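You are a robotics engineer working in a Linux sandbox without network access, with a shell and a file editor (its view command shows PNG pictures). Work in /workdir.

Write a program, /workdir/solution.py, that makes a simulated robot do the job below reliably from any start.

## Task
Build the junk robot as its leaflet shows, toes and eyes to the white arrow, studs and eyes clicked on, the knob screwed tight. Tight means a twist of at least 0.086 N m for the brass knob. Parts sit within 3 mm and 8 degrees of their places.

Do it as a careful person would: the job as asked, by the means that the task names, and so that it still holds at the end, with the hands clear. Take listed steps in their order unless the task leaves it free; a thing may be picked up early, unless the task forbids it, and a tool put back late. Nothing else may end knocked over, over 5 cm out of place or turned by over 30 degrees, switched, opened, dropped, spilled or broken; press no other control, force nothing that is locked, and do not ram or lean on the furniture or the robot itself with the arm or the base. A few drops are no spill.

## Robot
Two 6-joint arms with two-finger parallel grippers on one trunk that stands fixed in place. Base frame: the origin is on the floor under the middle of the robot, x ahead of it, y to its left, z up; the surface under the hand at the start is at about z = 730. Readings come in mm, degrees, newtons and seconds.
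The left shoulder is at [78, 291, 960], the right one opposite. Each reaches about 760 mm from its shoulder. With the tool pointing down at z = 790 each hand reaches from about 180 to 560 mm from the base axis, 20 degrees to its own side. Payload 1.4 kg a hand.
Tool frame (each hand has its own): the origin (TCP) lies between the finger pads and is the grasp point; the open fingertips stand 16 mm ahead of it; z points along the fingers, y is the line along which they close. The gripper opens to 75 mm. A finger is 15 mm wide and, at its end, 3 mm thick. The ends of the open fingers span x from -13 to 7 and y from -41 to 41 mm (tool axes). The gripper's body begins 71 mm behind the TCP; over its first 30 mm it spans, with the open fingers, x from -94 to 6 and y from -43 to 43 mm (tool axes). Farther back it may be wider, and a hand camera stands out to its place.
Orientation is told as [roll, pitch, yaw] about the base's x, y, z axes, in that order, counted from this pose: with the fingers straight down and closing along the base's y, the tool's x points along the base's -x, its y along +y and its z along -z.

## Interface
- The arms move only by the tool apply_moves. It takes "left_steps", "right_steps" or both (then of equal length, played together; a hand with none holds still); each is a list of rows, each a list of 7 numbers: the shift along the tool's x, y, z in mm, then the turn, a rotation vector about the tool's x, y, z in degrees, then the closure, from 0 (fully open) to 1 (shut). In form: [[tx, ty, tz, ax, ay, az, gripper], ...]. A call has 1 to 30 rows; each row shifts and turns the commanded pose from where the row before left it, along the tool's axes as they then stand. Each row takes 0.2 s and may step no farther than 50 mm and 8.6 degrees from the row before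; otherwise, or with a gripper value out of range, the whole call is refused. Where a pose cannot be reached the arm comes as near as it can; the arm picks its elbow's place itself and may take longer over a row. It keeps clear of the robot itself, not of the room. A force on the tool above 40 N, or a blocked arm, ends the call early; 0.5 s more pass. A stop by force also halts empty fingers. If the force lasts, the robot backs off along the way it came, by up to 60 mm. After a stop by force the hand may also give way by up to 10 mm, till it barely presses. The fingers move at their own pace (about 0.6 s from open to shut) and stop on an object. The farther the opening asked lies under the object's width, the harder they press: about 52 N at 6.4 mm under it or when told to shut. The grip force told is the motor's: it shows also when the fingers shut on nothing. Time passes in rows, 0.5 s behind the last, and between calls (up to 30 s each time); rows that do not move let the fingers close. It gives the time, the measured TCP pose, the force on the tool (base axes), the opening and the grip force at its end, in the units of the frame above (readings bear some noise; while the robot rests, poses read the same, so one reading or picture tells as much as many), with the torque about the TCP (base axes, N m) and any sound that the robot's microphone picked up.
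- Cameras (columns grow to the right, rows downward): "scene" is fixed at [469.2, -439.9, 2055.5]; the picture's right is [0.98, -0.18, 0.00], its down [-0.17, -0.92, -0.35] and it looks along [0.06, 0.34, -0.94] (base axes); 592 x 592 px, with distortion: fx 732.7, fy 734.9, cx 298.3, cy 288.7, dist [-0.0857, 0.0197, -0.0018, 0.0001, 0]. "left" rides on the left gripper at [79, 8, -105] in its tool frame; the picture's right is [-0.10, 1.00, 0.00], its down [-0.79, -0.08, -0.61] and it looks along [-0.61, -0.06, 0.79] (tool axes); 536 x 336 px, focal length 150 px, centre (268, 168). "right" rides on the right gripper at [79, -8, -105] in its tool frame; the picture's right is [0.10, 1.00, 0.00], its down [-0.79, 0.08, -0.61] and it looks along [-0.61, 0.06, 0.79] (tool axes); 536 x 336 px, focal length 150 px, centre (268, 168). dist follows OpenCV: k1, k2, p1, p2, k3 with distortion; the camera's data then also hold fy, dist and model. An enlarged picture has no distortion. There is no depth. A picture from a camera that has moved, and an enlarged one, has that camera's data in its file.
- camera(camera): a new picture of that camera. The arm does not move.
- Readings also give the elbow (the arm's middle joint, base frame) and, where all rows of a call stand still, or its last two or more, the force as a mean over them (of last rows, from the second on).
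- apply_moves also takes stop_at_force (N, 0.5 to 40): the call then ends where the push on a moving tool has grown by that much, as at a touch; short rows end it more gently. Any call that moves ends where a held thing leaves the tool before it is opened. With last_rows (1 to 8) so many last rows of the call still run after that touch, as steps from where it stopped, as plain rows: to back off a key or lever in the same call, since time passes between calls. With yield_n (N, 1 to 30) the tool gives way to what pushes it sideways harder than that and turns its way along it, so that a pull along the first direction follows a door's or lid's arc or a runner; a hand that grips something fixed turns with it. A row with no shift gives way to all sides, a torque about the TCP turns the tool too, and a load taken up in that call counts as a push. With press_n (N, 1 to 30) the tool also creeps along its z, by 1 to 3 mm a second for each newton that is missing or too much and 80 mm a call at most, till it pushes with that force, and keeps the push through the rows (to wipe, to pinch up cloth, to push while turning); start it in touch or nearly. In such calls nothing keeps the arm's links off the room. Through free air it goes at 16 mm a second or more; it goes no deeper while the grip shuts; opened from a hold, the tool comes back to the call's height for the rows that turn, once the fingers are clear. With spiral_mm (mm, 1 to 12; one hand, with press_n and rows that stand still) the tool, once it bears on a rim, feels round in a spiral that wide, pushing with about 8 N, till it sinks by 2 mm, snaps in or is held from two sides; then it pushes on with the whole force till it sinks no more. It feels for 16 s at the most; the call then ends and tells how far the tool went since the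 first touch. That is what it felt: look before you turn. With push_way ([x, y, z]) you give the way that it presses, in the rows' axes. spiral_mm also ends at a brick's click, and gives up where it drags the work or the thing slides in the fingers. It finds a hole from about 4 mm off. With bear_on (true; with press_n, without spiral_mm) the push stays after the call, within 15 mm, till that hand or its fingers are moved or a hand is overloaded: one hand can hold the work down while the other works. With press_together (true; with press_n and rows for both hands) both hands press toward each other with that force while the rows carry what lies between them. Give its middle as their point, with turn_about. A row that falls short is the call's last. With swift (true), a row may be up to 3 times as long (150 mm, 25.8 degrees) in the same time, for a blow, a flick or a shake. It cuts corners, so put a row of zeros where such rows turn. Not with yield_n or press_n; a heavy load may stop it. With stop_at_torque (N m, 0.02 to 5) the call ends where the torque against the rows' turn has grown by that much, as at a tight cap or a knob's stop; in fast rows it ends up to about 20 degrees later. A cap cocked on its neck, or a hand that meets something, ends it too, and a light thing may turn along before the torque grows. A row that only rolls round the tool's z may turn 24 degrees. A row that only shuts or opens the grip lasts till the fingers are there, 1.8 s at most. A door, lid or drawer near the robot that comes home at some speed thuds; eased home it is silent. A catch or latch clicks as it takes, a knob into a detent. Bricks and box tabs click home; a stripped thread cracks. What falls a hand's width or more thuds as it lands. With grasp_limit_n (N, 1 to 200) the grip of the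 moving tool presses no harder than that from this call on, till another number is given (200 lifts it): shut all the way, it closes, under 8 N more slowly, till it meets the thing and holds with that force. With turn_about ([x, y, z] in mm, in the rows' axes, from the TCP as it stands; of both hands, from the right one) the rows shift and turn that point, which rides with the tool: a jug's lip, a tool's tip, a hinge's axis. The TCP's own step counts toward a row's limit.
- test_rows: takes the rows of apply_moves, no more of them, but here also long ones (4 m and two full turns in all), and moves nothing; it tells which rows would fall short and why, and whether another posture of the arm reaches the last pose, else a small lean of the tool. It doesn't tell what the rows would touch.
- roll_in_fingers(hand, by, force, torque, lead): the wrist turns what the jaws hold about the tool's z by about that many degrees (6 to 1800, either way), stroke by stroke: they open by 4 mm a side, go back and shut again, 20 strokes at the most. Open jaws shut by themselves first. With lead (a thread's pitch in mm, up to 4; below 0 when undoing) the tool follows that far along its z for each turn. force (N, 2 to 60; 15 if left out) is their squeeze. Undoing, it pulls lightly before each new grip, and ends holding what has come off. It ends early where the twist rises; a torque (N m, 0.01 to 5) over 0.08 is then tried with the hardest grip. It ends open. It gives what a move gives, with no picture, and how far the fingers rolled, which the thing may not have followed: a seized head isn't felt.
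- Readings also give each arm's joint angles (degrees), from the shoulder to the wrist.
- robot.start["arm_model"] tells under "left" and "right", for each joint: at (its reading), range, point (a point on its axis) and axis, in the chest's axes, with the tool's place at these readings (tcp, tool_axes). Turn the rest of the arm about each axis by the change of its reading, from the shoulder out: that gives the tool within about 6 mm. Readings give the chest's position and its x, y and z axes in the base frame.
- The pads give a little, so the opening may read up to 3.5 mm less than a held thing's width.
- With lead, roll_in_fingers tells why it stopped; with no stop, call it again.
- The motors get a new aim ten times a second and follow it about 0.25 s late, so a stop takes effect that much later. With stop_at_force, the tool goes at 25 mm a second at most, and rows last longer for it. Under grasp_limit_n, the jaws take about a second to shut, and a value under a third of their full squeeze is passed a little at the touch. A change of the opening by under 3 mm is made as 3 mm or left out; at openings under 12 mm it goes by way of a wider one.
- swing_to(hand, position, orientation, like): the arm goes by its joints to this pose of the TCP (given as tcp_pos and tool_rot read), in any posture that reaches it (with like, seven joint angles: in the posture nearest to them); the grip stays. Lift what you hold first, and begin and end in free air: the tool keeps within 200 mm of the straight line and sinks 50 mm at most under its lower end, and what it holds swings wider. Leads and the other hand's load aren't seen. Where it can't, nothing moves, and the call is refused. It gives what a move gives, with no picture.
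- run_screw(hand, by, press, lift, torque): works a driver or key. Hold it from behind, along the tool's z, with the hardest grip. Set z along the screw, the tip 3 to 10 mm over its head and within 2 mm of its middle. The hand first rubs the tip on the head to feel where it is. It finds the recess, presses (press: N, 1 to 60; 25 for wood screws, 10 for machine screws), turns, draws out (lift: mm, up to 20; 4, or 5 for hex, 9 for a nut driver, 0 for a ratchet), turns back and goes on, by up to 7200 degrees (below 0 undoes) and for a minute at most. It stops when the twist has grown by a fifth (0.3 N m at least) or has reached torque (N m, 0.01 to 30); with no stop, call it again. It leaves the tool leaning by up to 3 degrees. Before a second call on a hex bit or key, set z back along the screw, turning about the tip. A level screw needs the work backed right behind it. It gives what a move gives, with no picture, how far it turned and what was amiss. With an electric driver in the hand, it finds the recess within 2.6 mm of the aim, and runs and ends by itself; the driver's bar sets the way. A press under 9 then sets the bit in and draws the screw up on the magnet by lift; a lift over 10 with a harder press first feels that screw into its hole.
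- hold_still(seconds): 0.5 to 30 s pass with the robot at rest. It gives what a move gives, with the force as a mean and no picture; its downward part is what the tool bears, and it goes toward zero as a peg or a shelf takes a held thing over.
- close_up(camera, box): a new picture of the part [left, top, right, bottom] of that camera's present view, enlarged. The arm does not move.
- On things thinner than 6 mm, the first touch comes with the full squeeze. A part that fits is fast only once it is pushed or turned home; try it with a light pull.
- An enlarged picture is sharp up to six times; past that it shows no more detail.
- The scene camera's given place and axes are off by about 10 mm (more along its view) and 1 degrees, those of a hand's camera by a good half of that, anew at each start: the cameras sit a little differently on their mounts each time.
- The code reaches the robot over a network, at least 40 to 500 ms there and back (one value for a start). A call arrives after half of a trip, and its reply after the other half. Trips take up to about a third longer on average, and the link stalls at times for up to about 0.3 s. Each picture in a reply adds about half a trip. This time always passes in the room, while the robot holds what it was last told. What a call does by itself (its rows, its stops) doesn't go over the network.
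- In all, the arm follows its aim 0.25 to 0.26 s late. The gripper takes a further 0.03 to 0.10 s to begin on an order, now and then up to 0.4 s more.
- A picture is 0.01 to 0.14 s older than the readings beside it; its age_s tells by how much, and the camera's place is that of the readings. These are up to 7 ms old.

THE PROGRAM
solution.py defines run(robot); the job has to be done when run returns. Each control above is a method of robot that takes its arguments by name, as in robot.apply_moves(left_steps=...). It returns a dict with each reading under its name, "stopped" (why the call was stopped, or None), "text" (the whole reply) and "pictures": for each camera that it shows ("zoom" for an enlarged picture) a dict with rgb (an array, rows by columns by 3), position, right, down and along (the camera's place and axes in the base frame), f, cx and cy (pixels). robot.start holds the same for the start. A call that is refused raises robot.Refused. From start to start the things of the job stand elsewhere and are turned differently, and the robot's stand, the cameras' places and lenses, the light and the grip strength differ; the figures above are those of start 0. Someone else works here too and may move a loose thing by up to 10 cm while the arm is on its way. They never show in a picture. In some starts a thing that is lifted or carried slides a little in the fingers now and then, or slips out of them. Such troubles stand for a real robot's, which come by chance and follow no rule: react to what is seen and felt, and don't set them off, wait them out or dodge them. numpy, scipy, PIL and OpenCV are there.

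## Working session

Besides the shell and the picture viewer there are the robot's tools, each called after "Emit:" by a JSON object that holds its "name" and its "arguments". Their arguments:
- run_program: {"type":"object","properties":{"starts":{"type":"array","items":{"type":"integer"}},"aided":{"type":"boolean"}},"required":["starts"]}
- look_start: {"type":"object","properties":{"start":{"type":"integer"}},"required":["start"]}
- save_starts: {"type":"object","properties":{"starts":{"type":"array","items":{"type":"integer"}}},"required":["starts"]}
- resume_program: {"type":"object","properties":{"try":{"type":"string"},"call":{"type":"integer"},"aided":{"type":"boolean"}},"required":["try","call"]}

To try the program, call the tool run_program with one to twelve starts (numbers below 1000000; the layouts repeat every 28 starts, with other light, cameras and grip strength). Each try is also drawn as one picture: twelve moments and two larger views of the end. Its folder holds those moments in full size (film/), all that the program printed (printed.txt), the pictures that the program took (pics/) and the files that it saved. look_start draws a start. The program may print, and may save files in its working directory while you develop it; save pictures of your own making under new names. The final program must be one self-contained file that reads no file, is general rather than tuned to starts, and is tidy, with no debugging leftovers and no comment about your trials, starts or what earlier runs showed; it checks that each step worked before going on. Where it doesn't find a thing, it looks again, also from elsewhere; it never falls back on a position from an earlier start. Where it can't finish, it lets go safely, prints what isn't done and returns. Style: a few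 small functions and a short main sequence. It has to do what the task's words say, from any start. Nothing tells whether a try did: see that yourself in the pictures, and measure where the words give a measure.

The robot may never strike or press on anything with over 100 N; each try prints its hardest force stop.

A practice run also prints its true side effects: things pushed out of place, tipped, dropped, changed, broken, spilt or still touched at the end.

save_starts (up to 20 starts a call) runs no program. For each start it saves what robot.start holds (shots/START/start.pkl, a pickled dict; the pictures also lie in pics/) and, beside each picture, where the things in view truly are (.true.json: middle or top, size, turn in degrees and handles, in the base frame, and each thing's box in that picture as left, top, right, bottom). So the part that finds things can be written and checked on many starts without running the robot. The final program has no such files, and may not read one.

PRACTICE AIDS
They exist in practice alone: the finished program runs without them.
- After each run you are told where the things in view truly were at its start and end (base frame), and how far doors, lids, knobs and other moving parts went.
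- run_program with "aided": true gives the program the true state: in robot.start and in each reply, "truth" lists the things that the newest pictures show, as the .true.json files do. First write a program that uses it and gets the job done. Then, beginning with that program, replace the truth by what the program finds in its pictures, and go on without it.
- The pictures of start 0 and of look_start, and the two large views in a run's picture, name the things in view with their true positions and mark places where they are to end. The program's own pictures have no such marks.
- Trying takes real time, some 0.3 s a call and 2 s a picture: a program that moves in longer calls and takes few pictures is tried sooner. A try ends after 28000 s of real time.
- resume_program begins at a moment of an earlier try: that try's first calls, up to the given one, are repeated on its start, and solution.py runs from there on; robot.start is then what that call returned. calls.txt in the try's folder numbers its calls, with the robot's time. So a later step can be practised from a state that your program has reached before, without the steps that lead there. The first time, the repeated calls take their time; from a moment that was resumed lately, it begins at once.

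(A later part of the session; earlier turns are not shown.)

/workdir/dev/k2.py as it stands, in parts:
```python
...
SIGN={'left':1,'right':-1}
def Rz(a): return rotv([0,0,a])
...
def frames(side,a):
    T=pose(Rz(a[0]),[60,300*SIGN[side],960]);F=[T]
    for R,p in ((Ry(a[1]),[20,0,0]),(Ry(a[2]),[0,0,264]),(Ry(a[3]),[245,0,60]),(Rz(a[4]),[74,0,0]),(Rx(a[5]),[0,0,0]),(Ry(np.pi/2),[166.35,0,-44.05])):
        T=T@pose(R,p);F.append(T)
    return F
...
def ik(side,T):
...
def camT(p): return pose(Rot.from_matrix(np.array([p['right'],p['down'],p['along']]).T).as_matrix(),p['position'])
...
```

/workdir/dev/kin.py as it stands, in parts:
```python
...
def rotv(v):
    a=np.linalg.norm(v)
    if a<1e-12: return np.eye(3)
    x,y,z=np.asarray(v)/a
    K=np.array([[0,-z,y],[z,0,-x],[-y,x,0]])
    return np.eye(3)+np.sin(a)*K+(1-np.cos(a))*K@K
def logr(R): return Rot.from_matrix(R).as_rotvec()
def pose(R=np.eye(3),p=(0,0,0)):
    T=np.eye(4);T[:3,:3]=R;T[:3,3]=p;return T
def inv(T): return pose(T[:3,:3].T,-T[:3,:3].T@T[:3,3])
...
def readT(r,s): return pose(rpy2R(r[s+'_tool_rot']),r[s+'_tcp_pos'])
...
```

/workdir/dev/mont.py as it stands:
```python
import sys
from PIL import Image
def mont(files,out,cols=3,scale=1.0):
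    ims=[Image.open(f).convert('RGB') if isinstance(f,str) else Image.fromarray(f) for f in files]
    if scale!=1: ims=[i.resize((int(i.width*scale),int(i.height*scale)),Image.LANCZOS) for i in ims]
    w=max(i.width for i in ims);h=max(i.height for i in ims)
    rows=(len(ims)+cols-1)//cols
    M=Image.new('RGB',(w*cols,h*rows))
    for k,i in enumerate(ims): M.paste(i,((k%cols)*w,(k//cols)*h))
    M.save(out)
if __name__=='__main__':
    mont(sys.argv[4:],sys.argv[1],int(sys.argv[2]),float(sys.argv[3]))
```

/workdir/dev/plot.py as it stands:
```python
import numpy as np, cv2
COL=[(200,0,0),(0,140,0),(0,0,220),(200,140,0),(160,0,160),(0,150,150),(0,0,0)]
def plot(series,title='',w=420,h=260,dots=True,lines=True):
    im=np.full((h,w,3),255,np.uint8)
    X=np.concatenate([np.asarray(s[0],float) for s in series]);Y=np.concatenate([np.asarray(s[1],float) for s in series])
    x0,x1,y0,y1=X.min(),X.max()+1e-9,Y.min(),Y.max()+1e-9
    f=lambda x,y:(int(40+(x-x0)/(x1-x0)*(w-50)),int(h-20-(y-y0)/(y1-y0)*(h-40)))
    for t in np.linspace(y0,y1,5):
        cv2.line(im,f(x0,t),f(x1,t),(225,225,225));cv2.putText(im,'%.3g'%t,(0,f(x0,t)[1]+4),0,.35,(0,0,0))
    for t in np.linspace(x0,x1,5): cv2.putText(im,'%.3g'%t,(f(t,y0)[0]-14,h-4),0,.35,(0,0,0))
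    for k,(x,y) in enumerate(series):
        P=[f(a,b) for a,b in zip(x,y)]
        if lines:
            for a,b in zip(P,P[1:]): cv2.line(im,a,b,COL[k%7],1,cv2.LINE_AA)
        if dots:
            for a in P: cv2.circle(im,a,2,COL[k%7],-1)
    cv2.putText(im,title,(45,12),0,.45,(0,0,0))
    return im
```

View /workdir/tmp/a.png

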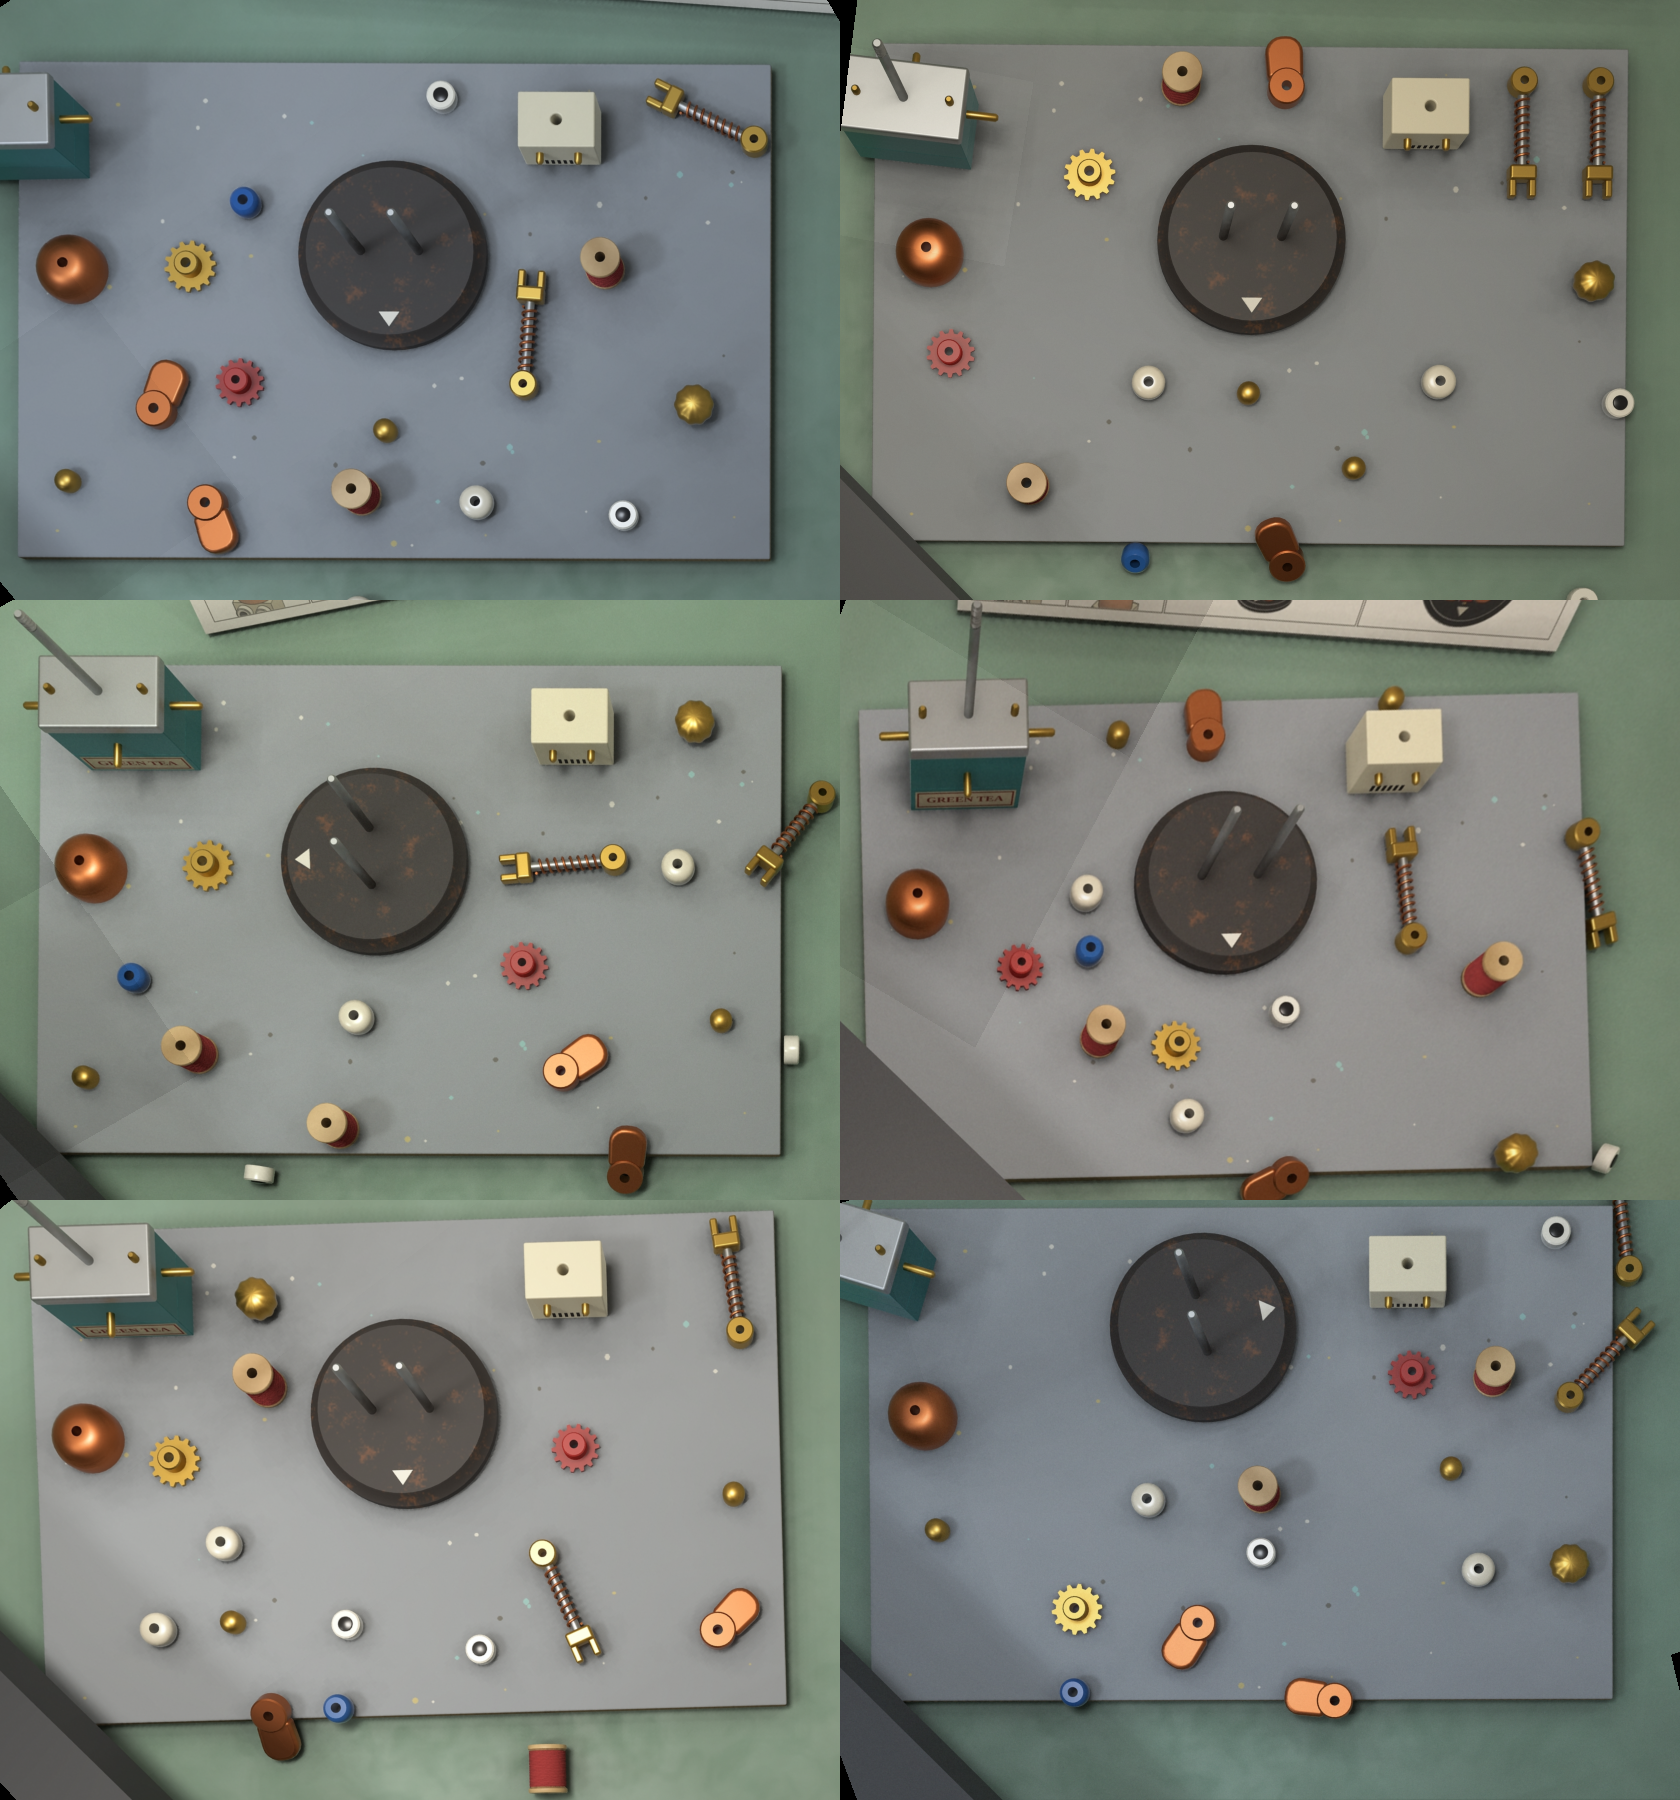

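```bash
cd /workdir/dev && cat > fit0.py <<'EOF'
from k2 import *
from scipy.spatial import ConvexHull
def unit(v): return v/np.linalg.norm(v,axis=-1,keepdims=True)
def ap(T,X): return np.asarray(X)@T[:3,:3].T+T[:3,3]
def lathe(profile,at=(0,0,0),R=np.eye(3),n=None):
    n=n or 4*int(2.5*np.sqrt(max(r for r,z in profile))+1)
    t=np.arange(n)*2*np.pi/n
    return np.vstack([np.c_[r*np.cos(t),r*np.sin(t),np.full(n,z)] for r,z in profile])@R.T+at
def box(x,y,z): return np.array([[a,b,c] for a in x for b in y for c in z],float)
class Shape:
    def __init__(s,pieces,step=1.):
        s.pieces=[];S=[]
        for k,(col,V) in enumerate(pieces):
            h=ConvexHull(V);E=h.equations;V=h.points
            c=(V.max(0)+V.min(0))/2
            s.pieces.append((np.unique(E.round(6),axis=0),c,np.linalg.norm(V-c,axis=1).max()))
            for i in range(3):
                f=np.arange(len(E));g=h.neighbors[:,i];m=(f<g)&((E[f,:3]*E[g,:3]).sum(1)<1-1e-6)
                a,b=V[h.simplices[m,(i+1)%3]],V[h.simplices[m,(i+2)%3]]
                n=np.ceil(np.linalg.norm(b-a,axis=1)/step).astype(int);e=np.repeat(np.arange(len(n)),n)
                t=(np.arange(n.sum())-np.repeat(np.cumsum(n)-n,n)+.5)/n[e]
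                S.append(np.c_[a[e]+(b-a)[e]*t[:,None],unit(b-a)[e],E[f[m]][e,:3],E[g[m]][e,:3],np.full(len(e),k)])
        S=np.vstack(S)
        for P,c,r in s.pieces: S=S[(S[:,:3]@P[:,:3].T+P[:,3]).max(1)>-.02]
        s.S=S[np.random.default_rng(0).permutation(len(S))];s.step=step
    def hides(s,eye,X):
        D=X-eye;L=np.linalg.norm(D,axis=1);D=D/L[:,None];hid=np.zeros(len(X),bool)
        for P,c,r in s.pieces:
            t=D@(c-eye);i=np.flatnonzero(((c-eye)@(c-eye)-t*t<r*r)&(t-r<L)&~hid)
            if not len(i): continue
            den=D[i]@P[:,:3].T;num=-(P[:,:3]@eye+P[:,3]+.05);t=num/np.where(den==0,1e-12,den)
            t0=np.where(den<0,t,-1e9).max(1);t1=np.where(den>=0,t,1e9).min(1)
            hid[i]=(t0<t1)&(t0<L[i])&(t1>0)
        return hid
class Body:
    def __init__(s,shape,T,name=''): s.shape=shape;s.T=T;s.name=name
class View:
    def __init__(s,p,cam):
        s.rgb=p['rgb'];s.f=p['f'];s.c=np.array([p['cx'],p['cy']])-.5;s.cam=cam
        l=np.log(s.rgb.astype(np.float32)+25);m=l.mean(2,keepdims=True)
        s.im=cv2.GaussianBlur((l-m)*2+m*.6,(0,0),.7);s.size=np.array(s.rgb.shape[1::-1])
    def px(s,X):
        c=ap(inv(s.cam.T),X);return c[...,:2]/np.maximum(c[...,2:],1)*s.f+s.c
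def outline(v,b,occ,cap=400):
    eye=ap(inv(b.T),v.cam.T[:3,3]);S=b.shape.S;D=unit(eye-S[:,:3])
    f,g=(D*S[:,6:9]).sum(1),(D*S[:,9:12]).sum(1)
    S=S[(f*g<0)|((f>.15)&(g>.15)&((S[:,6:9]*S[:,9:12]).sum(1)<.75))]
    X=ap(b.T,S[:,:3]);u=v.px(X);m=((u>3)&(u<v.size-4)).all(1)
    S,X,u=S[m],X[m],u[m]
    i=np.sort(np.unique((u//2)@[1,1000],return_index=True)[1])[:cap*2]
    S,X,u=S[i],X[i],u[i];m=np.ones(len(X),bool)
    for o in occ:
        I=inv(o.T);m[m]=~o.shape.hides(ap(I,v.cam.T[:3,3]),ap(I,X[m]))
    S,X,u=S[m][:cap],X[m][:cap],u[m][:cap]
    n=unit(v.px(X+S[:,3:6]@b.T[:3,:3].T*.01)-u)[:,::-1]*[1,-1]
    n*=np.sign(((v.px(X+(S[:,6:9]+S[:,9:12])@b.T[:3,:3].T*.01)-u)*n).sum(1))[:,None]
    return X,u,n,S
def profiles(v,u,n,R):
    s=np.arange(-R-1,R+2);P=(u[:,None]+n[:,None]*s[:,None]).astype(np.float32);t=(n[:,None,::-1]*[1,-1]).astype(np.float32)
    a,b=(cv2.remap(v.im,P+k*t,None,cv2.INTER_LINEAR,borderMode=cv2.BORDER_REPLICATE) for k in(-1,1))
    I=(a+b)/2
    return np.maximum(np.linalg.norm(I[:,2:]-I[:,:-2],axis=2)-np.linalg.norm((a-b)[:,1:-1],axis=2),0)
def twist(T,c,x):
    R=rotv(x[3:]);return pose(R,c+x[:3]-R@c)@T
def fit(views,bodies,free,occ=None,reach=(12,5,3),search=True):
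    """free: list of (obj, centre, sigma6 or cov)"""
    occ=bodies if occ is None else occ
    from scipy.linalg import block_diag
    C=block_diag(*[np.diag(np.square(s)) if np.ndim(s)==1 else s for o,c,s in free]);P=np.linalg.inv(C);x=np.zeros(len(C));T0=[o.T.copy() for o,c,s in free]
    rng=np.random.default_rng(0)
    for it,R in enumerate(reach):
        Js=[];Gs=[];B=[]
        for v in views:
            for b in bodies:
                X,u,n,S=outline(v,b,occ)
                if not len(X): continue
                c=ap(inv(v.cam.T),X);g=np.c_[n,-(n*c[:,:2]).sum(1)/c[:,2]]*(v.f/c[:,2:])@v.cam.T[:3,:3].T
                Js.append(np.hstack([np.c_[g,np.cross(X-cc,g)]*((o is b)-(o is v.cam)) for o,cc,s in free]));Gs.append(profiles(v,u,n,R))
        if not Js: return 0,P*0,0
        J=np.vstack(Js);G=np.vstack(Gs);Gn=G/(G+.08);N=np.arange(len(J))
        d=np.zeros(len(x))
        if search and it==0:
            sub=rng.permutation(len(J))[:300];Z=rng.multivariate_normal(d,C,1500)
            for sg in (R/3,R/5,R/8,R/12,R/20):
                Gb=np.pad(cv2.GaussianBlur(Gn[sub],(0,1),max(sg,.7)),((0,0),(1,1)))
                sc=Gb[np.arange(len(sub)),np.clip(np.rint(Z@J[sub].T).astype(int)+R+1,0,2*R+2)].sum(1)
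                E=Z[np.argsort(-sc)[:60]];d=E[0]
                Z=E[rng.integers(0,60,1500)]+rng.multivariate_normal(d*0,np.cov(E.T)*.3,1500)
        a,b,c=G[:,:-2],G[:,1:-1],G[:,2:];i,k=np.nonzero((b>=a)&(b>c)&(b>.02))
        pos=k+1-R+(a-c)[i,k]/(2*(a-2*b+c)[i,k]);st=Gn[i,k+1]**2
        for sg in np.geomspace(max(R/4,1),max(R/10,.7),8):
            e=pos-(J@d)[i];w=st*np.exp(-.5*(e/sg)**2);W=np.bincount(i,w,len(J));t=np.bincount(i,w*pos,len(J))/(W+1e-12);W=W/(W+.15)
            H=(J.T*W)@J/(sg*1.5)**2
            d=np.linalg.solve(H+P,(J.T*W)@t/(sg*1.5)**2-P@x)
        x+=d
        for k,(o,cc,s) in enumerate(free): o.T=twist(T0[k],cc,x[6*k:6*k+6])
    return W.mean(),H,np.sqrt((W*(t-J@d)**2).sum()/W.sum())
def draw(v,bodies,occ=None,z=1,crop=None):
    im=cv2.resize(v.rgb,None,fx=z,fy=z,interpolation=cv2.INTER_CUBIC);U=[]
    for b in bodies:
        u=outline(v,b,occ or bodies,cap=600)[1];U.append(u)
        for p in np.rint((u+.5)*z-.5).astype(int): im[p[1],p[0]]=(0,255,0) if z>1 else (255,0,255)
    if crop:
        U=np.vstack(U);c=((U.max(0)+U.min(0))/2*z)
        im=cv2.getRectSubPix(im,(crop,crop),tuple(np.floor(c)+.5))
    return im
BOARD=Shape([('grey',box((-250,250),(-165,165),(-12,0)))],4)
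STAND=Shape([('iron',lathe([(62,0),(62,8),(56,12)]))]+[('steel',lathe([(3,11),(3,96),(1.9,98)],(x,0,0))) for x in(-20,20)])
EOF
cat > an3.py <<'EOF'
import pickle,time
from fit0 import *; from mont import mont
np.set_printoptions(precision=2,suppress=True,linewidth=150)
ims=[]
for k in (0,1,4,7,9,12):
    L=pickle.load(open(f'../runs/006_start{k}/log.pkl','rb'))
    tr={t['name']:t for t in L['start']['truth']}
    R=Rz(np.radians(tr['spice tin']['yaw']))
    cam=Body(None,camT(L['scene']));T0=cam.T.copy()
    board=Body(BOARD,pose(R,np.array(tr['spice tin']['centre'])-R@[114,114,18]))
    stand=Body(STAND,pose(Rz(np.radians(tr['iron stand']['yaw'])),np.array(tr['iron stand']['centre'])-[0,0,49]))
    V=[View(p,cam) for p,T in L['tiles']]
    t=time.time();c=board.T[:3,3]
    print(k,fit(V,[board],[(cam,c,[15,15,10,.02,.02,.02])],reach=(90,20,5,3))[::2],time.time()-t)
    T1=stand.T.copy()
    print(fit(V,[stand],[(stand,stand.T[:3,3],[4,4,.01,1e-4,1e-4,.03])],reach=(30,8,3))[::2],(inv(board.T)@stand.T)[:3,3]-(inv(board.T)@T1)[:3,3],cam.T[:3,3]-T0[:3,3],np.degrees(logr(cam.T[:3,:3]@T0[:3,:3].T)))
    v=min(V,key=lambda v:abs(v.px(ap(stand.T,[0,0,20]))-296).max());ims.append(draw(v,[stand,board]))
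mont(ims,'../tmp/a.png',3)
EOF
python3 an3.py
```

```text
0 (np.float64(0.6997182182701868), np.float64(0.29201684152843665)) 0.05886411666870117
(np.float64(0.49636683773025075), np.float64(0.749499655415858)) [-2.74 -3.56  0.  ] [-20.27 -11.99  -3.96] [ 0.47 -1.07  0.09]
1 (np.float64(0.6689570864545215), np.float64(0.2773243615102076)) 0.060343027114868164
(np.float64(0.5783081323892338), np.float64(0.5077040006458665)) [-1.45 -3.25  0.  ] [-10.62  -4.1   -3.17] [ 0.12 -0.09  0.46]
4 (np.float64(0.6572958931183207), np.float64(0.33851967463835914)) 0.0573732852935791
(np.float64(0.5024988155005621), np.float64(0.652169619797879)) [-3.07 -3.55  0.  ] [-19.34 -18.39   1.51] [ 1.2  -0.98  0.18]
7 (np.float64(0.577219664202303), np.float64(0.25538328468609645)) 0.05079364776611328
(np.float64(0.6927534131941873), np.float64(0.33645707019193144)) [-2.51 -1.49  0.  ] [ 1.02  2.52 26.81] [ 0.76 -0.35 -1.26]
9 (np.float64(0.6918210114055076), np.float64(0.20734344143054098)) 0.05526852607727051
(np.float64(0.6980396810475433), np.float64(0.34895925546008594)) [-1.98 -2.17  0.  ] [-7.78 -8.84 12.43] [-0.62  1.05 -0.56]
12 (np.float64(0.29741858585843584), np.float64(0.2906875809350593)) 0.0599970817565918
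(np.float64(0.16174142502227873), np.float64(0.7115712236996863)) [-1.64 10.22 -0.  ] [-8.02 10.54 15.72] [-1.27  0.31 -0.14]
```

View /workdir/tmp/a.png

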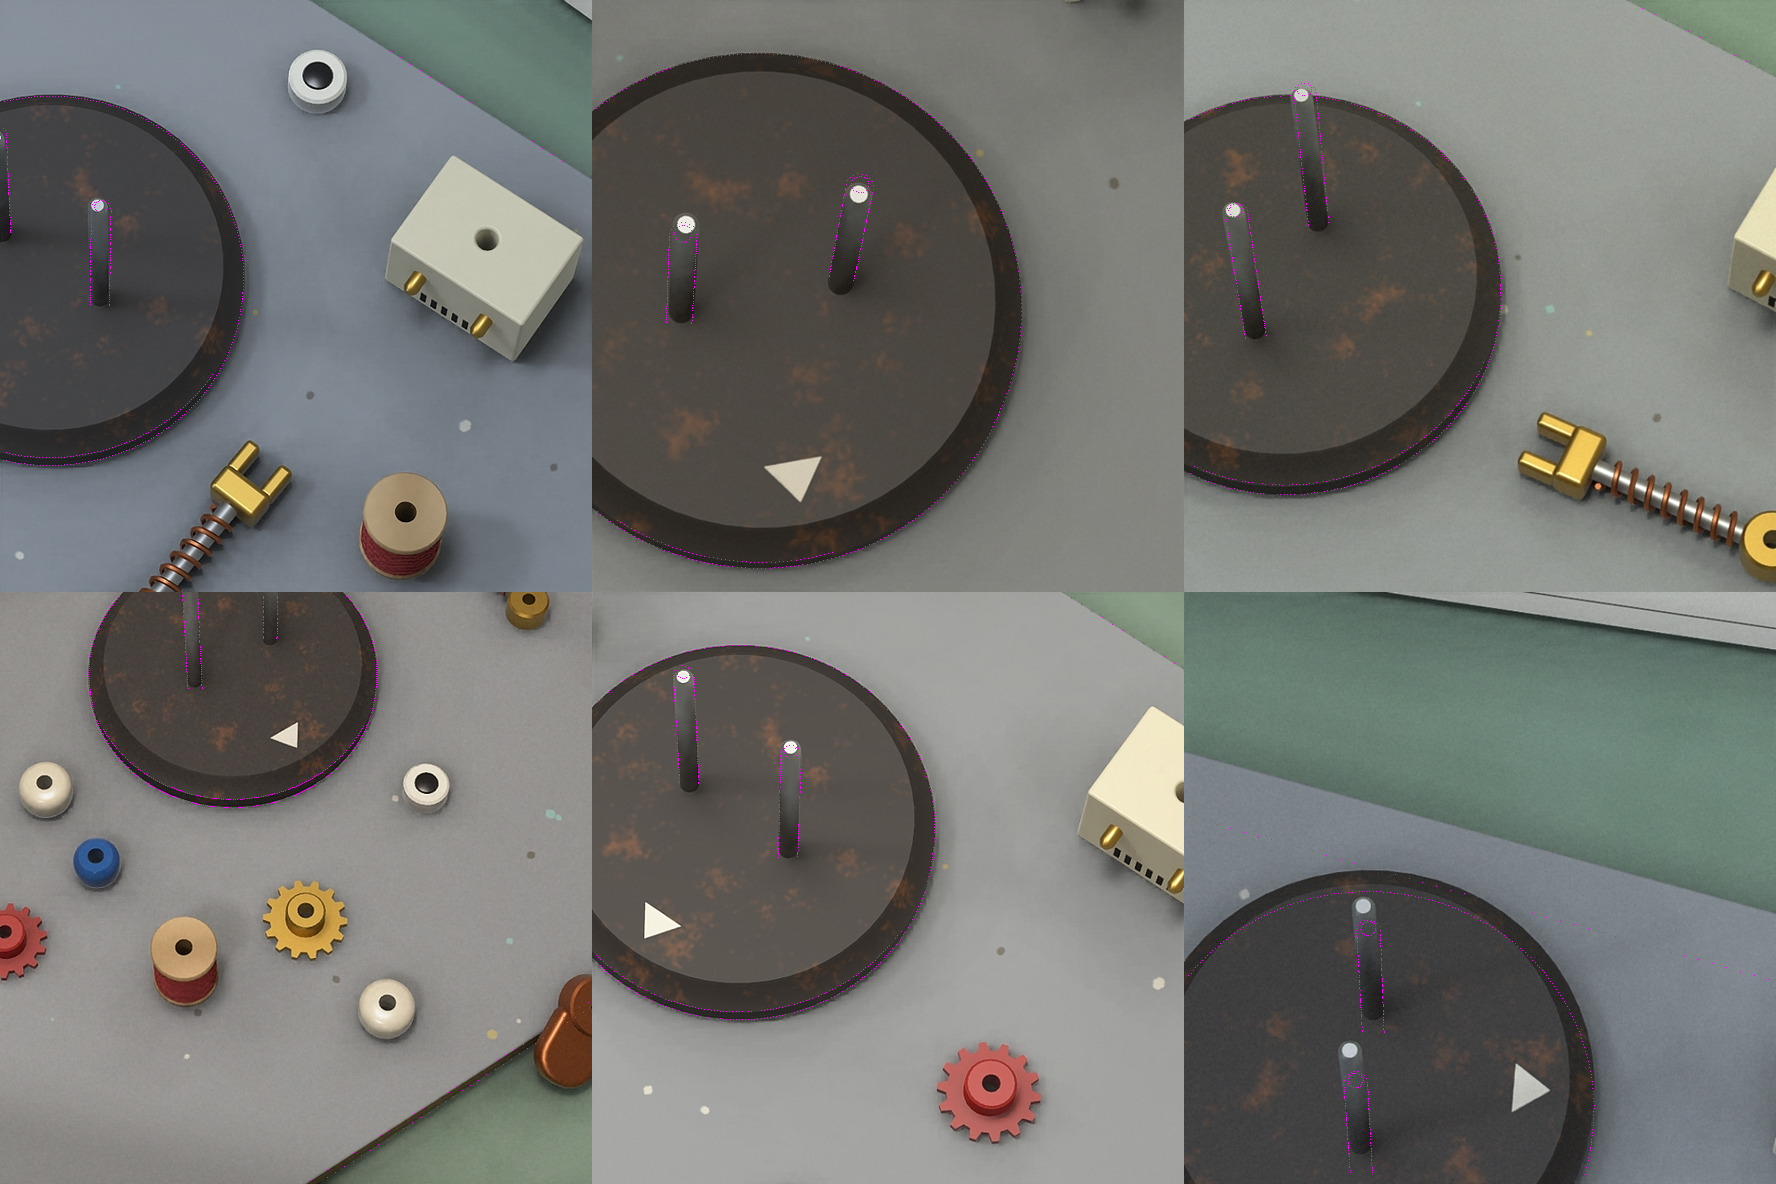

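```bash
cd /workdir && ls . dev runs
cd dev && cat > an3.py <<'EOF'
import pickle,time
from fit0 import *; from mont import mont
np.set_printoptions(precision=2,suppress=True,linewidth=150)
STAND=Shape([('iron',lathe([(62,0),(62,8),(56,12)])),('iron',lathe([(56,11.8),(56,12.1)])),('white',np.array([[x,y,z] for x,y in((-7,-40),(7,-40),(0,-50)) for z in(12,12.3)]))]+[('steel',lathe([(3,11),(3,96),(1.9,98)],(x,0,0))) for x in(-19,19)])
ims=[];out={}
for k in (0,1,4,7,9,12):
    L=pickle.load(open(f'../runs/006_start{k}/log.pkl','rb'))
    tr={t['name']:t for t in L['start']['truth']}
    R=Rz(np.radians(tr['spice tin']['yaw']))
    cam=Body(None,camT(L['scene']));T0=cam.T.copy()
    board=Body(BOARD,pose(R,np.array(tr['spice tin']['centre'])-R@[112,111.5,18]))
    stand=Body(STAND,pose(Rz(np.radians(tr['iron stand']['yaw'])),np.array(tr['iron stand']['centre'])-[0,0,49]))
    V=[View(p,cam) for p,T in L['tiles']]
    t=time.time();c=cam.T[:3,3].copy()
    print(k,np.array(fit(V,[board],[(cam,c,[7,7,15,.015,.015,.015])],reach=(150,40,10,3))[::2]),time.time()-t)
    T1=stand.T.copy()
    print(np.array(fit(V,[stand],[(stand,stand.T[:3,3],[4,4,.01,1e-4,1e-4,.03])],reach=(30,8,3))[::2]),(inv(board.T)@stand.T)[:3,3]-(inv(board.T)@T1)[:3,3],cam.T[:3,3]-T0[:3,3],np.degrees(logr(cam.T[:3,:3]@T0[:3,:3].T)))
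    res=[]
    for s,a,r,z in L['hand']:
        hc=Body(None,camT(z));v=View(z,hc)
        q=fit([v],[board,stand],[(hc,hc.T[:3,3].copy(),[7,7,7,.04,.04,.04])],reach=(60,25,8,3))
        res.append((s,a,readT(r,s),camT(z),hc.T,q))
        if k==4 and len(res)%6==0: ims.append(draw(v,[board,stand]))
        if k==4 and s=='left': print(s,np.degrees(a).round(),np.array(q[::2]),(hc.T@inv(camT(z))@readT(r,s))[:3,3]-r[s+'_tcp_pos'],np.degrees(logr(readT(r,s)[:3,:3].T@hc.T[:3,:3]@camT(z)[:3,:3].T@readT(r,s)[:3,:3])))
    out[k]=res
pickle.dump(out,open('../tmp/cal.pkl','wb'))
mont(ims,'../tmp/a.png',3)
EOF
python3 an3.py
```

```text
.:
dev
pics
runs
shots
solution.py
start0
tmp

dev:
__pycache__
an1.py
an2.py
an3.py
fit0.py
k2.py
kin.py
mont.py
plot.py

runs:
001_start0
003_start0
004_start0
004_start1
004_start2
005_start0
005_start1
006_start0
006_start1
006_start12
006_start4
006_start7
006_start9
0 [0.74 0.21] 0.07413148880004883
[0.58 0.47] [-0.39  0.2   0.  ] [-0.88  2.57 -0.27] [-0.1  -0.41  0.1 ]
1 [0.67 0.28] 0.07747387886047363
[0.58 0.55] [ 0.57 -0.7   0.  ] [-7.36 -3.69 -3.14] [ 0.11 -0.09  0.46]
4 [0.7 0.2] 0.07667684555053711
[0.56 0.46] [-0.8   0.06 -0.  ] [-6.19 -9.15  4.48] [ 0.72 -0.43  0.18]
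left [   3.    7.   36.   69.  -44. -114.] [0.7  0.42] [ 2.26  7.51 14.01] [2.07 1.07 0.04]
left [-32.  41. -22.  41. -32. -70.] [0.63 0.37] [-6.7  10.65 18.66] [ 1.85  0.57 -1.89]
left [-14.  14.  16.  24. -25. 112.] [0.53 0.44] [-4.34  9.76 17.6 ] [-1.82  0.48 -0.93]
left [-62.  24.  24.  11.  66.  34.] [0.56 0.56] [-20.1    2.88   8.68] [-0.54 -1.03 -3.68]
left [-58. -22.  49.  28.  36.  49.] [0.58 0.44] [-18.12   2.42  13.83] [-1.97 -0.95 -3.18]
left [-30.  40. -35.  82.  16. -40.] [0.61 0.36] [-12.72  -6.19  12.39] [ 1.42 -2.02 -2.62]
left [-23.  23.   1.  76. -19.  21.] [0.6  0.38] [-1.49  5.71 10.32] [-1.34 -2.24 -1.23]
left [ -42.   29.  -20.   61.   -4. -113.] [0.43 0.43] [ -1.36 -12.14  24.08] [-0.01 -0.31 -2.68]
left [-60. -28.  75. -21.  39.  99.] [0.52 0.45] [-18.67   8.63  16.06] [-2.09  0.79 -2.9 ]
left [-24.   3.  25.  32. -24. -73.] [0.48 0.36] [-15.17   2.37  17.  ] [ 1.79 -0.81 -0.86]
left [-51.  20.   4.  44.  34.  54.] [0.67 0.41] [-12.98   1.56  15.1 ] [-1.79 -0.63 -3.44]
left [ -45.   -8.   62.  -27.   25. -105.] [0.45 0.42] [-19.87  -0.27  18.11] [ 1.19  1.14 -3.5 ]
left [-39.  34. -15.  44. -19. -84.] [0.6  0.37] [-12.4    2.84  16.92] [ 1.97 -0.09 -1.4 ]
left [-34. -11.  29.  45.  -7. -37.] [0.61 0.41] [-10.4    3.51  19.83] [ 1.34 -0.56 -2.18]
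left [-49.  36. -12.  63.  61.  -8.] [0.54 0.45] [-17.83  -4.13   7.43] [ 0.34 -0.76 -4.08]
left [-42. -33.  55.  26. -14. 114.] [0.62 0.43] [-5.12  7.16 19.27] [-2.15  1.69 -1.61]
left [-42. -18.  49.  24.   1.  78.] [0.58 0.41] [-6.87  6.83 17.24] [-2.24 -0.31 -1.43]
left [-64.  31.  11.  47.  71.  13.] [0.61 0.5 ] [-17.15   0.19   9.13] [ 0.66 -0.47 -4.13]
left [-47.  13.  25.  15.  13.  90.] [0.65 0.47] [-15.95  -4.38  12.28] [-1.34  1.4   0.54]
left [-45.  16.   8.  25.  35. -99.] [0.72 0.39] [-10.03   0.29   6.25] [ 1.34 -0.53 -4.84]
left [-34.  48. -45.  74.  10. -97.] [0.63 0.38] [-11.41 -10.23  14.91] [ 2.09  0.05 -2.35]
left [-70.  -4.  62. -12.  54.  76.] [0.57 0.44] [-17.13   5.84  14.99] [-1.45  0.05 -3.22]
left [-68.   7.  32.  66.  51. 106.] [0.6  0.48] [-15.82 -13.66  11.39] [-1.2   1.56 -4.22]
left [-19.  31. -21.  69. -26. -25.] [0.63 0.4 ] [-9.97  6.37 12.63] [ 0.68 -2.07 -0.9 ]
left [-68. -26.  71. -18.  37. 100.] [0.6  0.43] [-13.38   9.63  17.57] [-1.43  0.28 -3.05]
left [-38.  10.  13.  24.  -1. -68.] [0.66 0.34] [-10.16   2.1   15.2 ] [ 0.9   0.3  -2.73]
7 [0.58 0.25] 0.07012343406677246
[0.58 0.4 ] [-0.51  1.07  0.  ] [ 4.16  2.86 26.79] [ 0.76 -0.35 -1.26]
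9 [0.69 0.22] 0.07093644142150879
[0.56 0.48] [-0.1   0.36  0.  ] [-4.72 -8.3  12.49] [-0.62  1.05 -0.56]
12 [0.66 0.44] 0.08228254318237305
[0.52 0.57] [-0.6  -0.16  0.  ] [-12.53 -21.63  11.44] [-0.24  0.6  -0.15]
```

View /workdir/tmp/a.png

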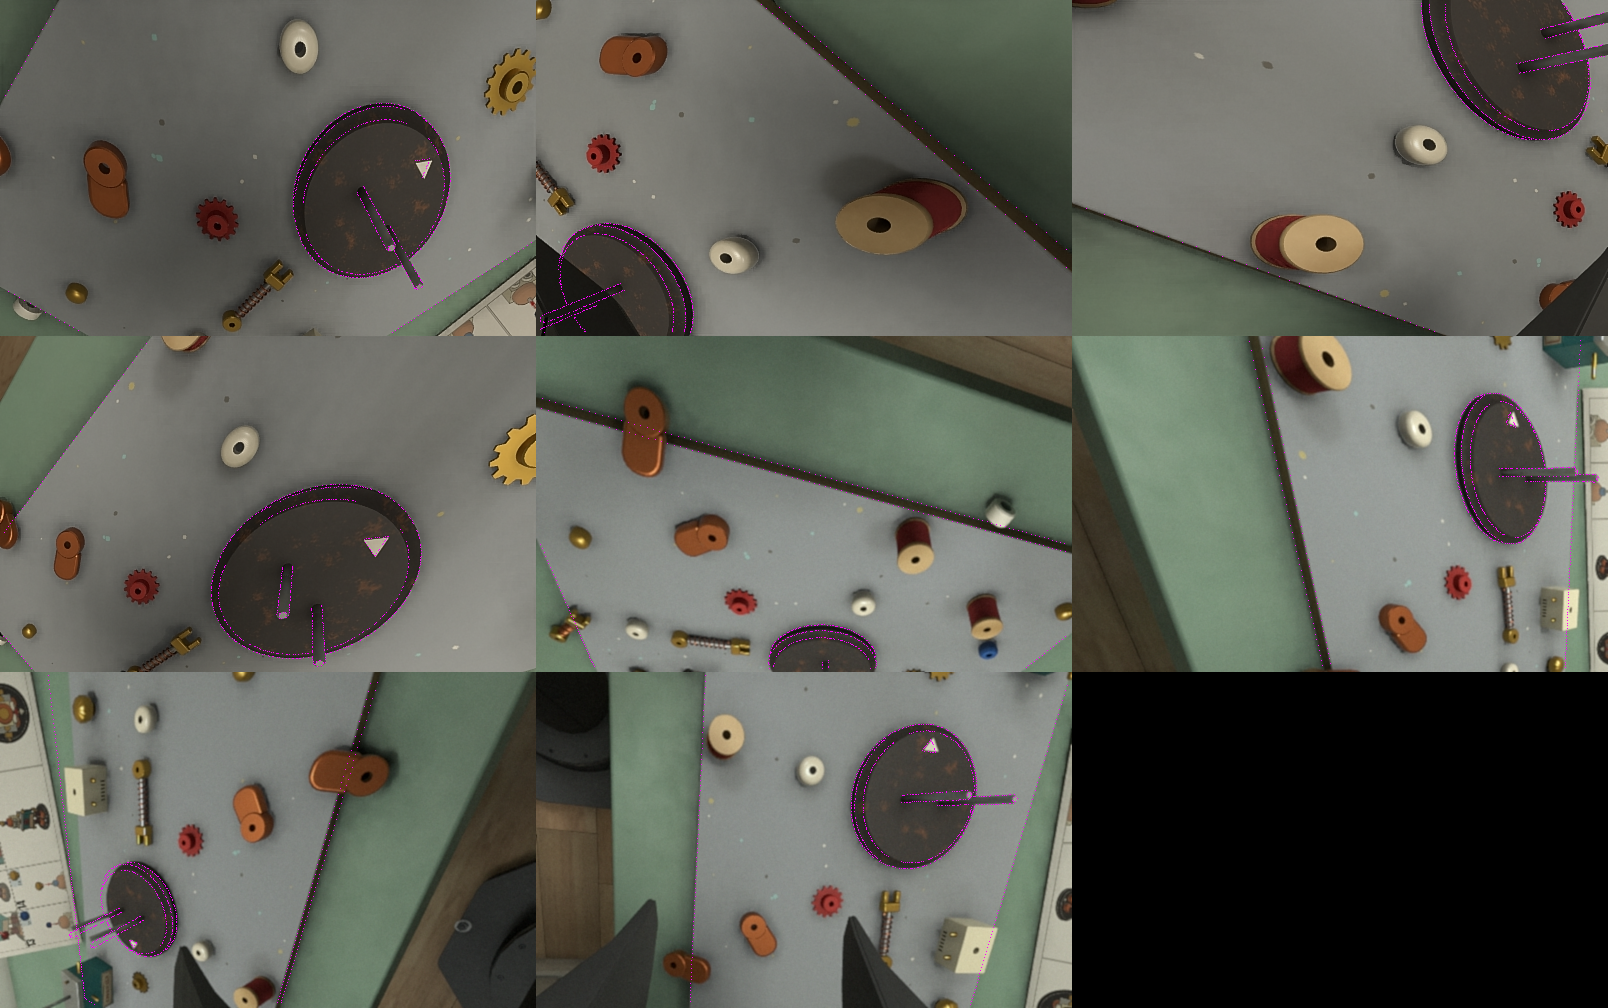

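```bash
cd /workdir/dev && cat > an4.py <<'EOF'
import pickle
from k2 import *
np.set_printoptions(precision=2,suppress=True,linewidth=190)
D=pickle.load(open('../tmp/cal.pkl','rb'))
AX=[2,1,1,1,2,0]
def feats(s,a,prev):
    F=frames(s,a);p=F[-1][:3,3]
    A=np.array([F[j][:3,AX[j]] for j in range(6)]);P=np.array([F[j][:3,3] for j in range(6)])
    J=np.vstack([np.cross(A,p-P).T,A.T])*np.pi/180
    ms=[(1,1.2,(P[1]+P[2])/2),(2,1.0,(P[2]+P[3])/2),(3,.45,(P[3]+P[4])/2),(4,.4,(F[4]@[30,0,0,1])[:3]),(5,.8,(F[6]@[-35,0,-80,1])[:3])]
    tau=np.array([sum(A[j]@np.cross(c-P[j],[0,0,-9.81e-3*m]) for k,m,c in ms if k>=j) for j in range(6)])
    def tw(T,c=None):
        R=T[:3,:3];return np.block([[R,np.cross(R.T,p-T[:3,3]).T*np.pi/180],[0*R,R*np.pi/180]])
    a0=a-np.radians([-35*SIGN[s],10,20,40,0,0])
    return dict(off=(J,2),mount=(tw(F[-1]@pose(np.eye(3),[79,0,-105])),[3,3,3,.5,.5,.5]),base=(tw(pose(np.eye(3),P[0])),[1,1,.3,.02,.02,.3]),grav=(J*tau,[1,.2,.2,1,1,2]),
      back=(J*np.sign(a-prev),.5),gsign=(J*np.tanh(tau/[1,.3,.3,.1,.1,.02]),.5),gain=(J*a0,2),sin=(np.hstack([J*np.sin(a),J*np.cos(a)]),1.5),sin2=(np.hstack([J*np.sin(2*a),J*np.cos(2*a)]),1),
      geo=(np.hstack([tw(F[j]) for j in range(6)]),[1,1,1,.5,.5,.5]*6))
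for use in (['off'],['off','grav'],['off','grav','back'],['off','grav','gsign'],['off','grav','gain'],['off','grav','sin'],['off','grav','geo'],['off','grav','back','gsign'],['off','grav','back','gsign','gain'],['off','grav','back','gsign','sin'],['off','grav','back','gsign','geo'],['off','grav','back','gsign','sin','sin2','geo']):
    use=use+['mount','base'];E=[]
    for k,res in D.items():
        for side in SIGN:
            prev=np.radians([75*SIGN[side],-10,15,70,0,0]);H=[];Y=[];W=[]
            for s,ac,T,C0,C,q in res:
                if s!=side: continue
                a=ik(s,T);f=feats(s,a,prev);prev=a
                if q[0]<.45: continue
                G=C@inv(C0)@T;Y.append(np.r_[G[:3,3]-T[:3,3],logr(G[:3,:3]@T[:3,:3].T)]);H.append(np.hstack([f[u][0] for u in use]))
            sig=np.concatenate([np.broadcast_to(f[u][1],f[u][0].shape[1]) for u in use])
            H=np.array(H);Y=np.array(Y);w0=1/np.r_[[.7]*3,[.003]*3];w=np.ones(len(Y))
            for it in range(10):
                A=(H*w0[:,None]*w[:,None,None]).reshape(-1,len(sig));x=np.linalg.solve(A.T@A+np.diag(1/sig**2),A.T@(Y*w0*w[:,None]).ravel())
                e=Y-H@x;n=np.linalg.norm(e*w0,axis=1);w=1/np.sqrt(1+(n/np.median(n)/2)**4)
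            E.append(e)
            if use[:-2]==['off','grav','back','gsign'] and k<8: print(k,side,len(Y),x[:6],x[7:12],x[12:18],x[19:24],x[24:30])
    E=np.vstack(E);print(use[:-2],np.median(abs(E),0)*1.48*[1,1,1,57,57,57])
EOF
python3 an4.py
```

```text
['off'] [1.66 1.67 1.78 0.42 0.5  0.33]
['off', 'grav'] [1.62 1.78 1.54 0.37 0.4  0.33]
['off', 'grav', 'back'] [1.44 1.66 1.56 0.36 0.36 0.26]
['off', 'grav', 'gsign'] [1.62 1.88 1.52 0.37 0.39 0.32]
['off', 'grav', 'gain'] [1.66 1.69 1.59 0.4  0.41 0.33]
['off', 'grav', 'sin'] [1.61 1.56 1.51 0.38 0.43 0.31]
['off', 'grav', 'geo'] [1.4  1.41 1.43 0.38 0.4  0.3 ]
0 left 23 [-0.71 -0.03 -0.73  0.7   1.83  1.79] [ 0.01  0.05  0.45 -0.13 -1.58] [-0.12 -0.07 -0.1  -0.09 -0.05 -0.13] [-0.   -0.05 -0.44  0.15 -0.07] [ 3.83 -0.49 -2.61 -0.75  1.09  0.14]
0 right 23 [-0.41 -1.06  0.16  1.84  0.75 -3.45] [ 0.08 -0.06  0.84  0.75  1.08] [-0.06 -0.12 -0.47 -0.64  0.03 -0.13] [-0.07  0.01 -0.12  0.15 -0.34] [-4.61 -5.46 11.47  0.95  0.64  0.11]
1 left 23 [-0.47  0.22 -0.62  2.74  1.27  1.64] [-0.    0.03  0.47 -0.26 -0.75] [-0.12 -0.07 -0.04 -0.02 -0.07  0.07] [ 0.01 -0.04  0.04  0.19 -0.36] [-4.31 -3.28  5.74  0.08  0.65  0.3 ]
1 right 20 [-0.01 -1.65 -0.19 -1.    0.23  0.38] [ 0.09  0.13  0.23  1.07 -0.15] [-0.13 -0.05 -0.02 -0.11 -0.09 -0.55] [-0.1  -0.01 -0.02 -0.05 -0.58] [-8.18 -0.27 -4.84  0.22  0.2   0.04]
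4 left 24 [ 0.14 -1.06  0.77 -2.4   0.01 -1.65] [ 0.06 -0.04  0.38  0.02 -2.22] [-0.23 -0.09 -0.12 -0.11 -0.23 -0.06] [-0.07  0.05 -0.    0.01 -0.12] [  5.83   2.68 -14.85  -0.08   0.2   -0.26]
4 right 24 [ 0.62 -2.3  -0.43 -2.68 -1.45  1.48] [0.11 0.19 0.3  0.41 0.83] [-0.12 -0.   -0.06 -0.13 -0.01 -0.58] [-0.14 -0.03 -0.53  0.14 -0.79] [ 3.01  5.87 -5.14 -0.04  0.63 -0.26]
7 left 26 [-1.   -0.03 -0.2   0.02  2.38  1.37] [ 0.01  0.05  0.19  0.   -0.69] [-0.21 -0.06 -0.04 -0.04 -0.09 -0.08] [-0.   -0.01  0.06  0.11 -0.07] [-2.1  -1.88 -0.31 -0.48 -0.14  0.2 ]
7 right 23 [ 0.12 -1.66  0.25 -0.23 -2.16  3.46] [ 0.12  0.02  0.46  0.4  -0.67] [-0.15 -0.01  0.1  -0.   -0.07 -0.37] [-0.1   0.02  0.19  0.26 -0.43] [-2.05 -2.12  5.65 -0.28  0.65  0.34]
['off', 'grav', 'back', 'gsign'] [1.55 1.72 1.56 0.34 0.41 0.28]
['off', 'grav', 'back', 'gsign', 'gain'] [1.59 1.66 1.6  0.34 0.4  0.32]
['off', 'grav', 'back', 'gsign', 'sin'] [1.54 1.63 1.45 0.34 0.41 0.28]
['off', 'grav', 'back', 'gsign', 'geo'] [1.32 1.57 1.39 0.34 0.33 0.28]
['off', 'grav', 'back', 'gsign', 'sin', 'sin2', 'geo'] [1.37 1.42 1.24 0.27 0.31 0.28]
```

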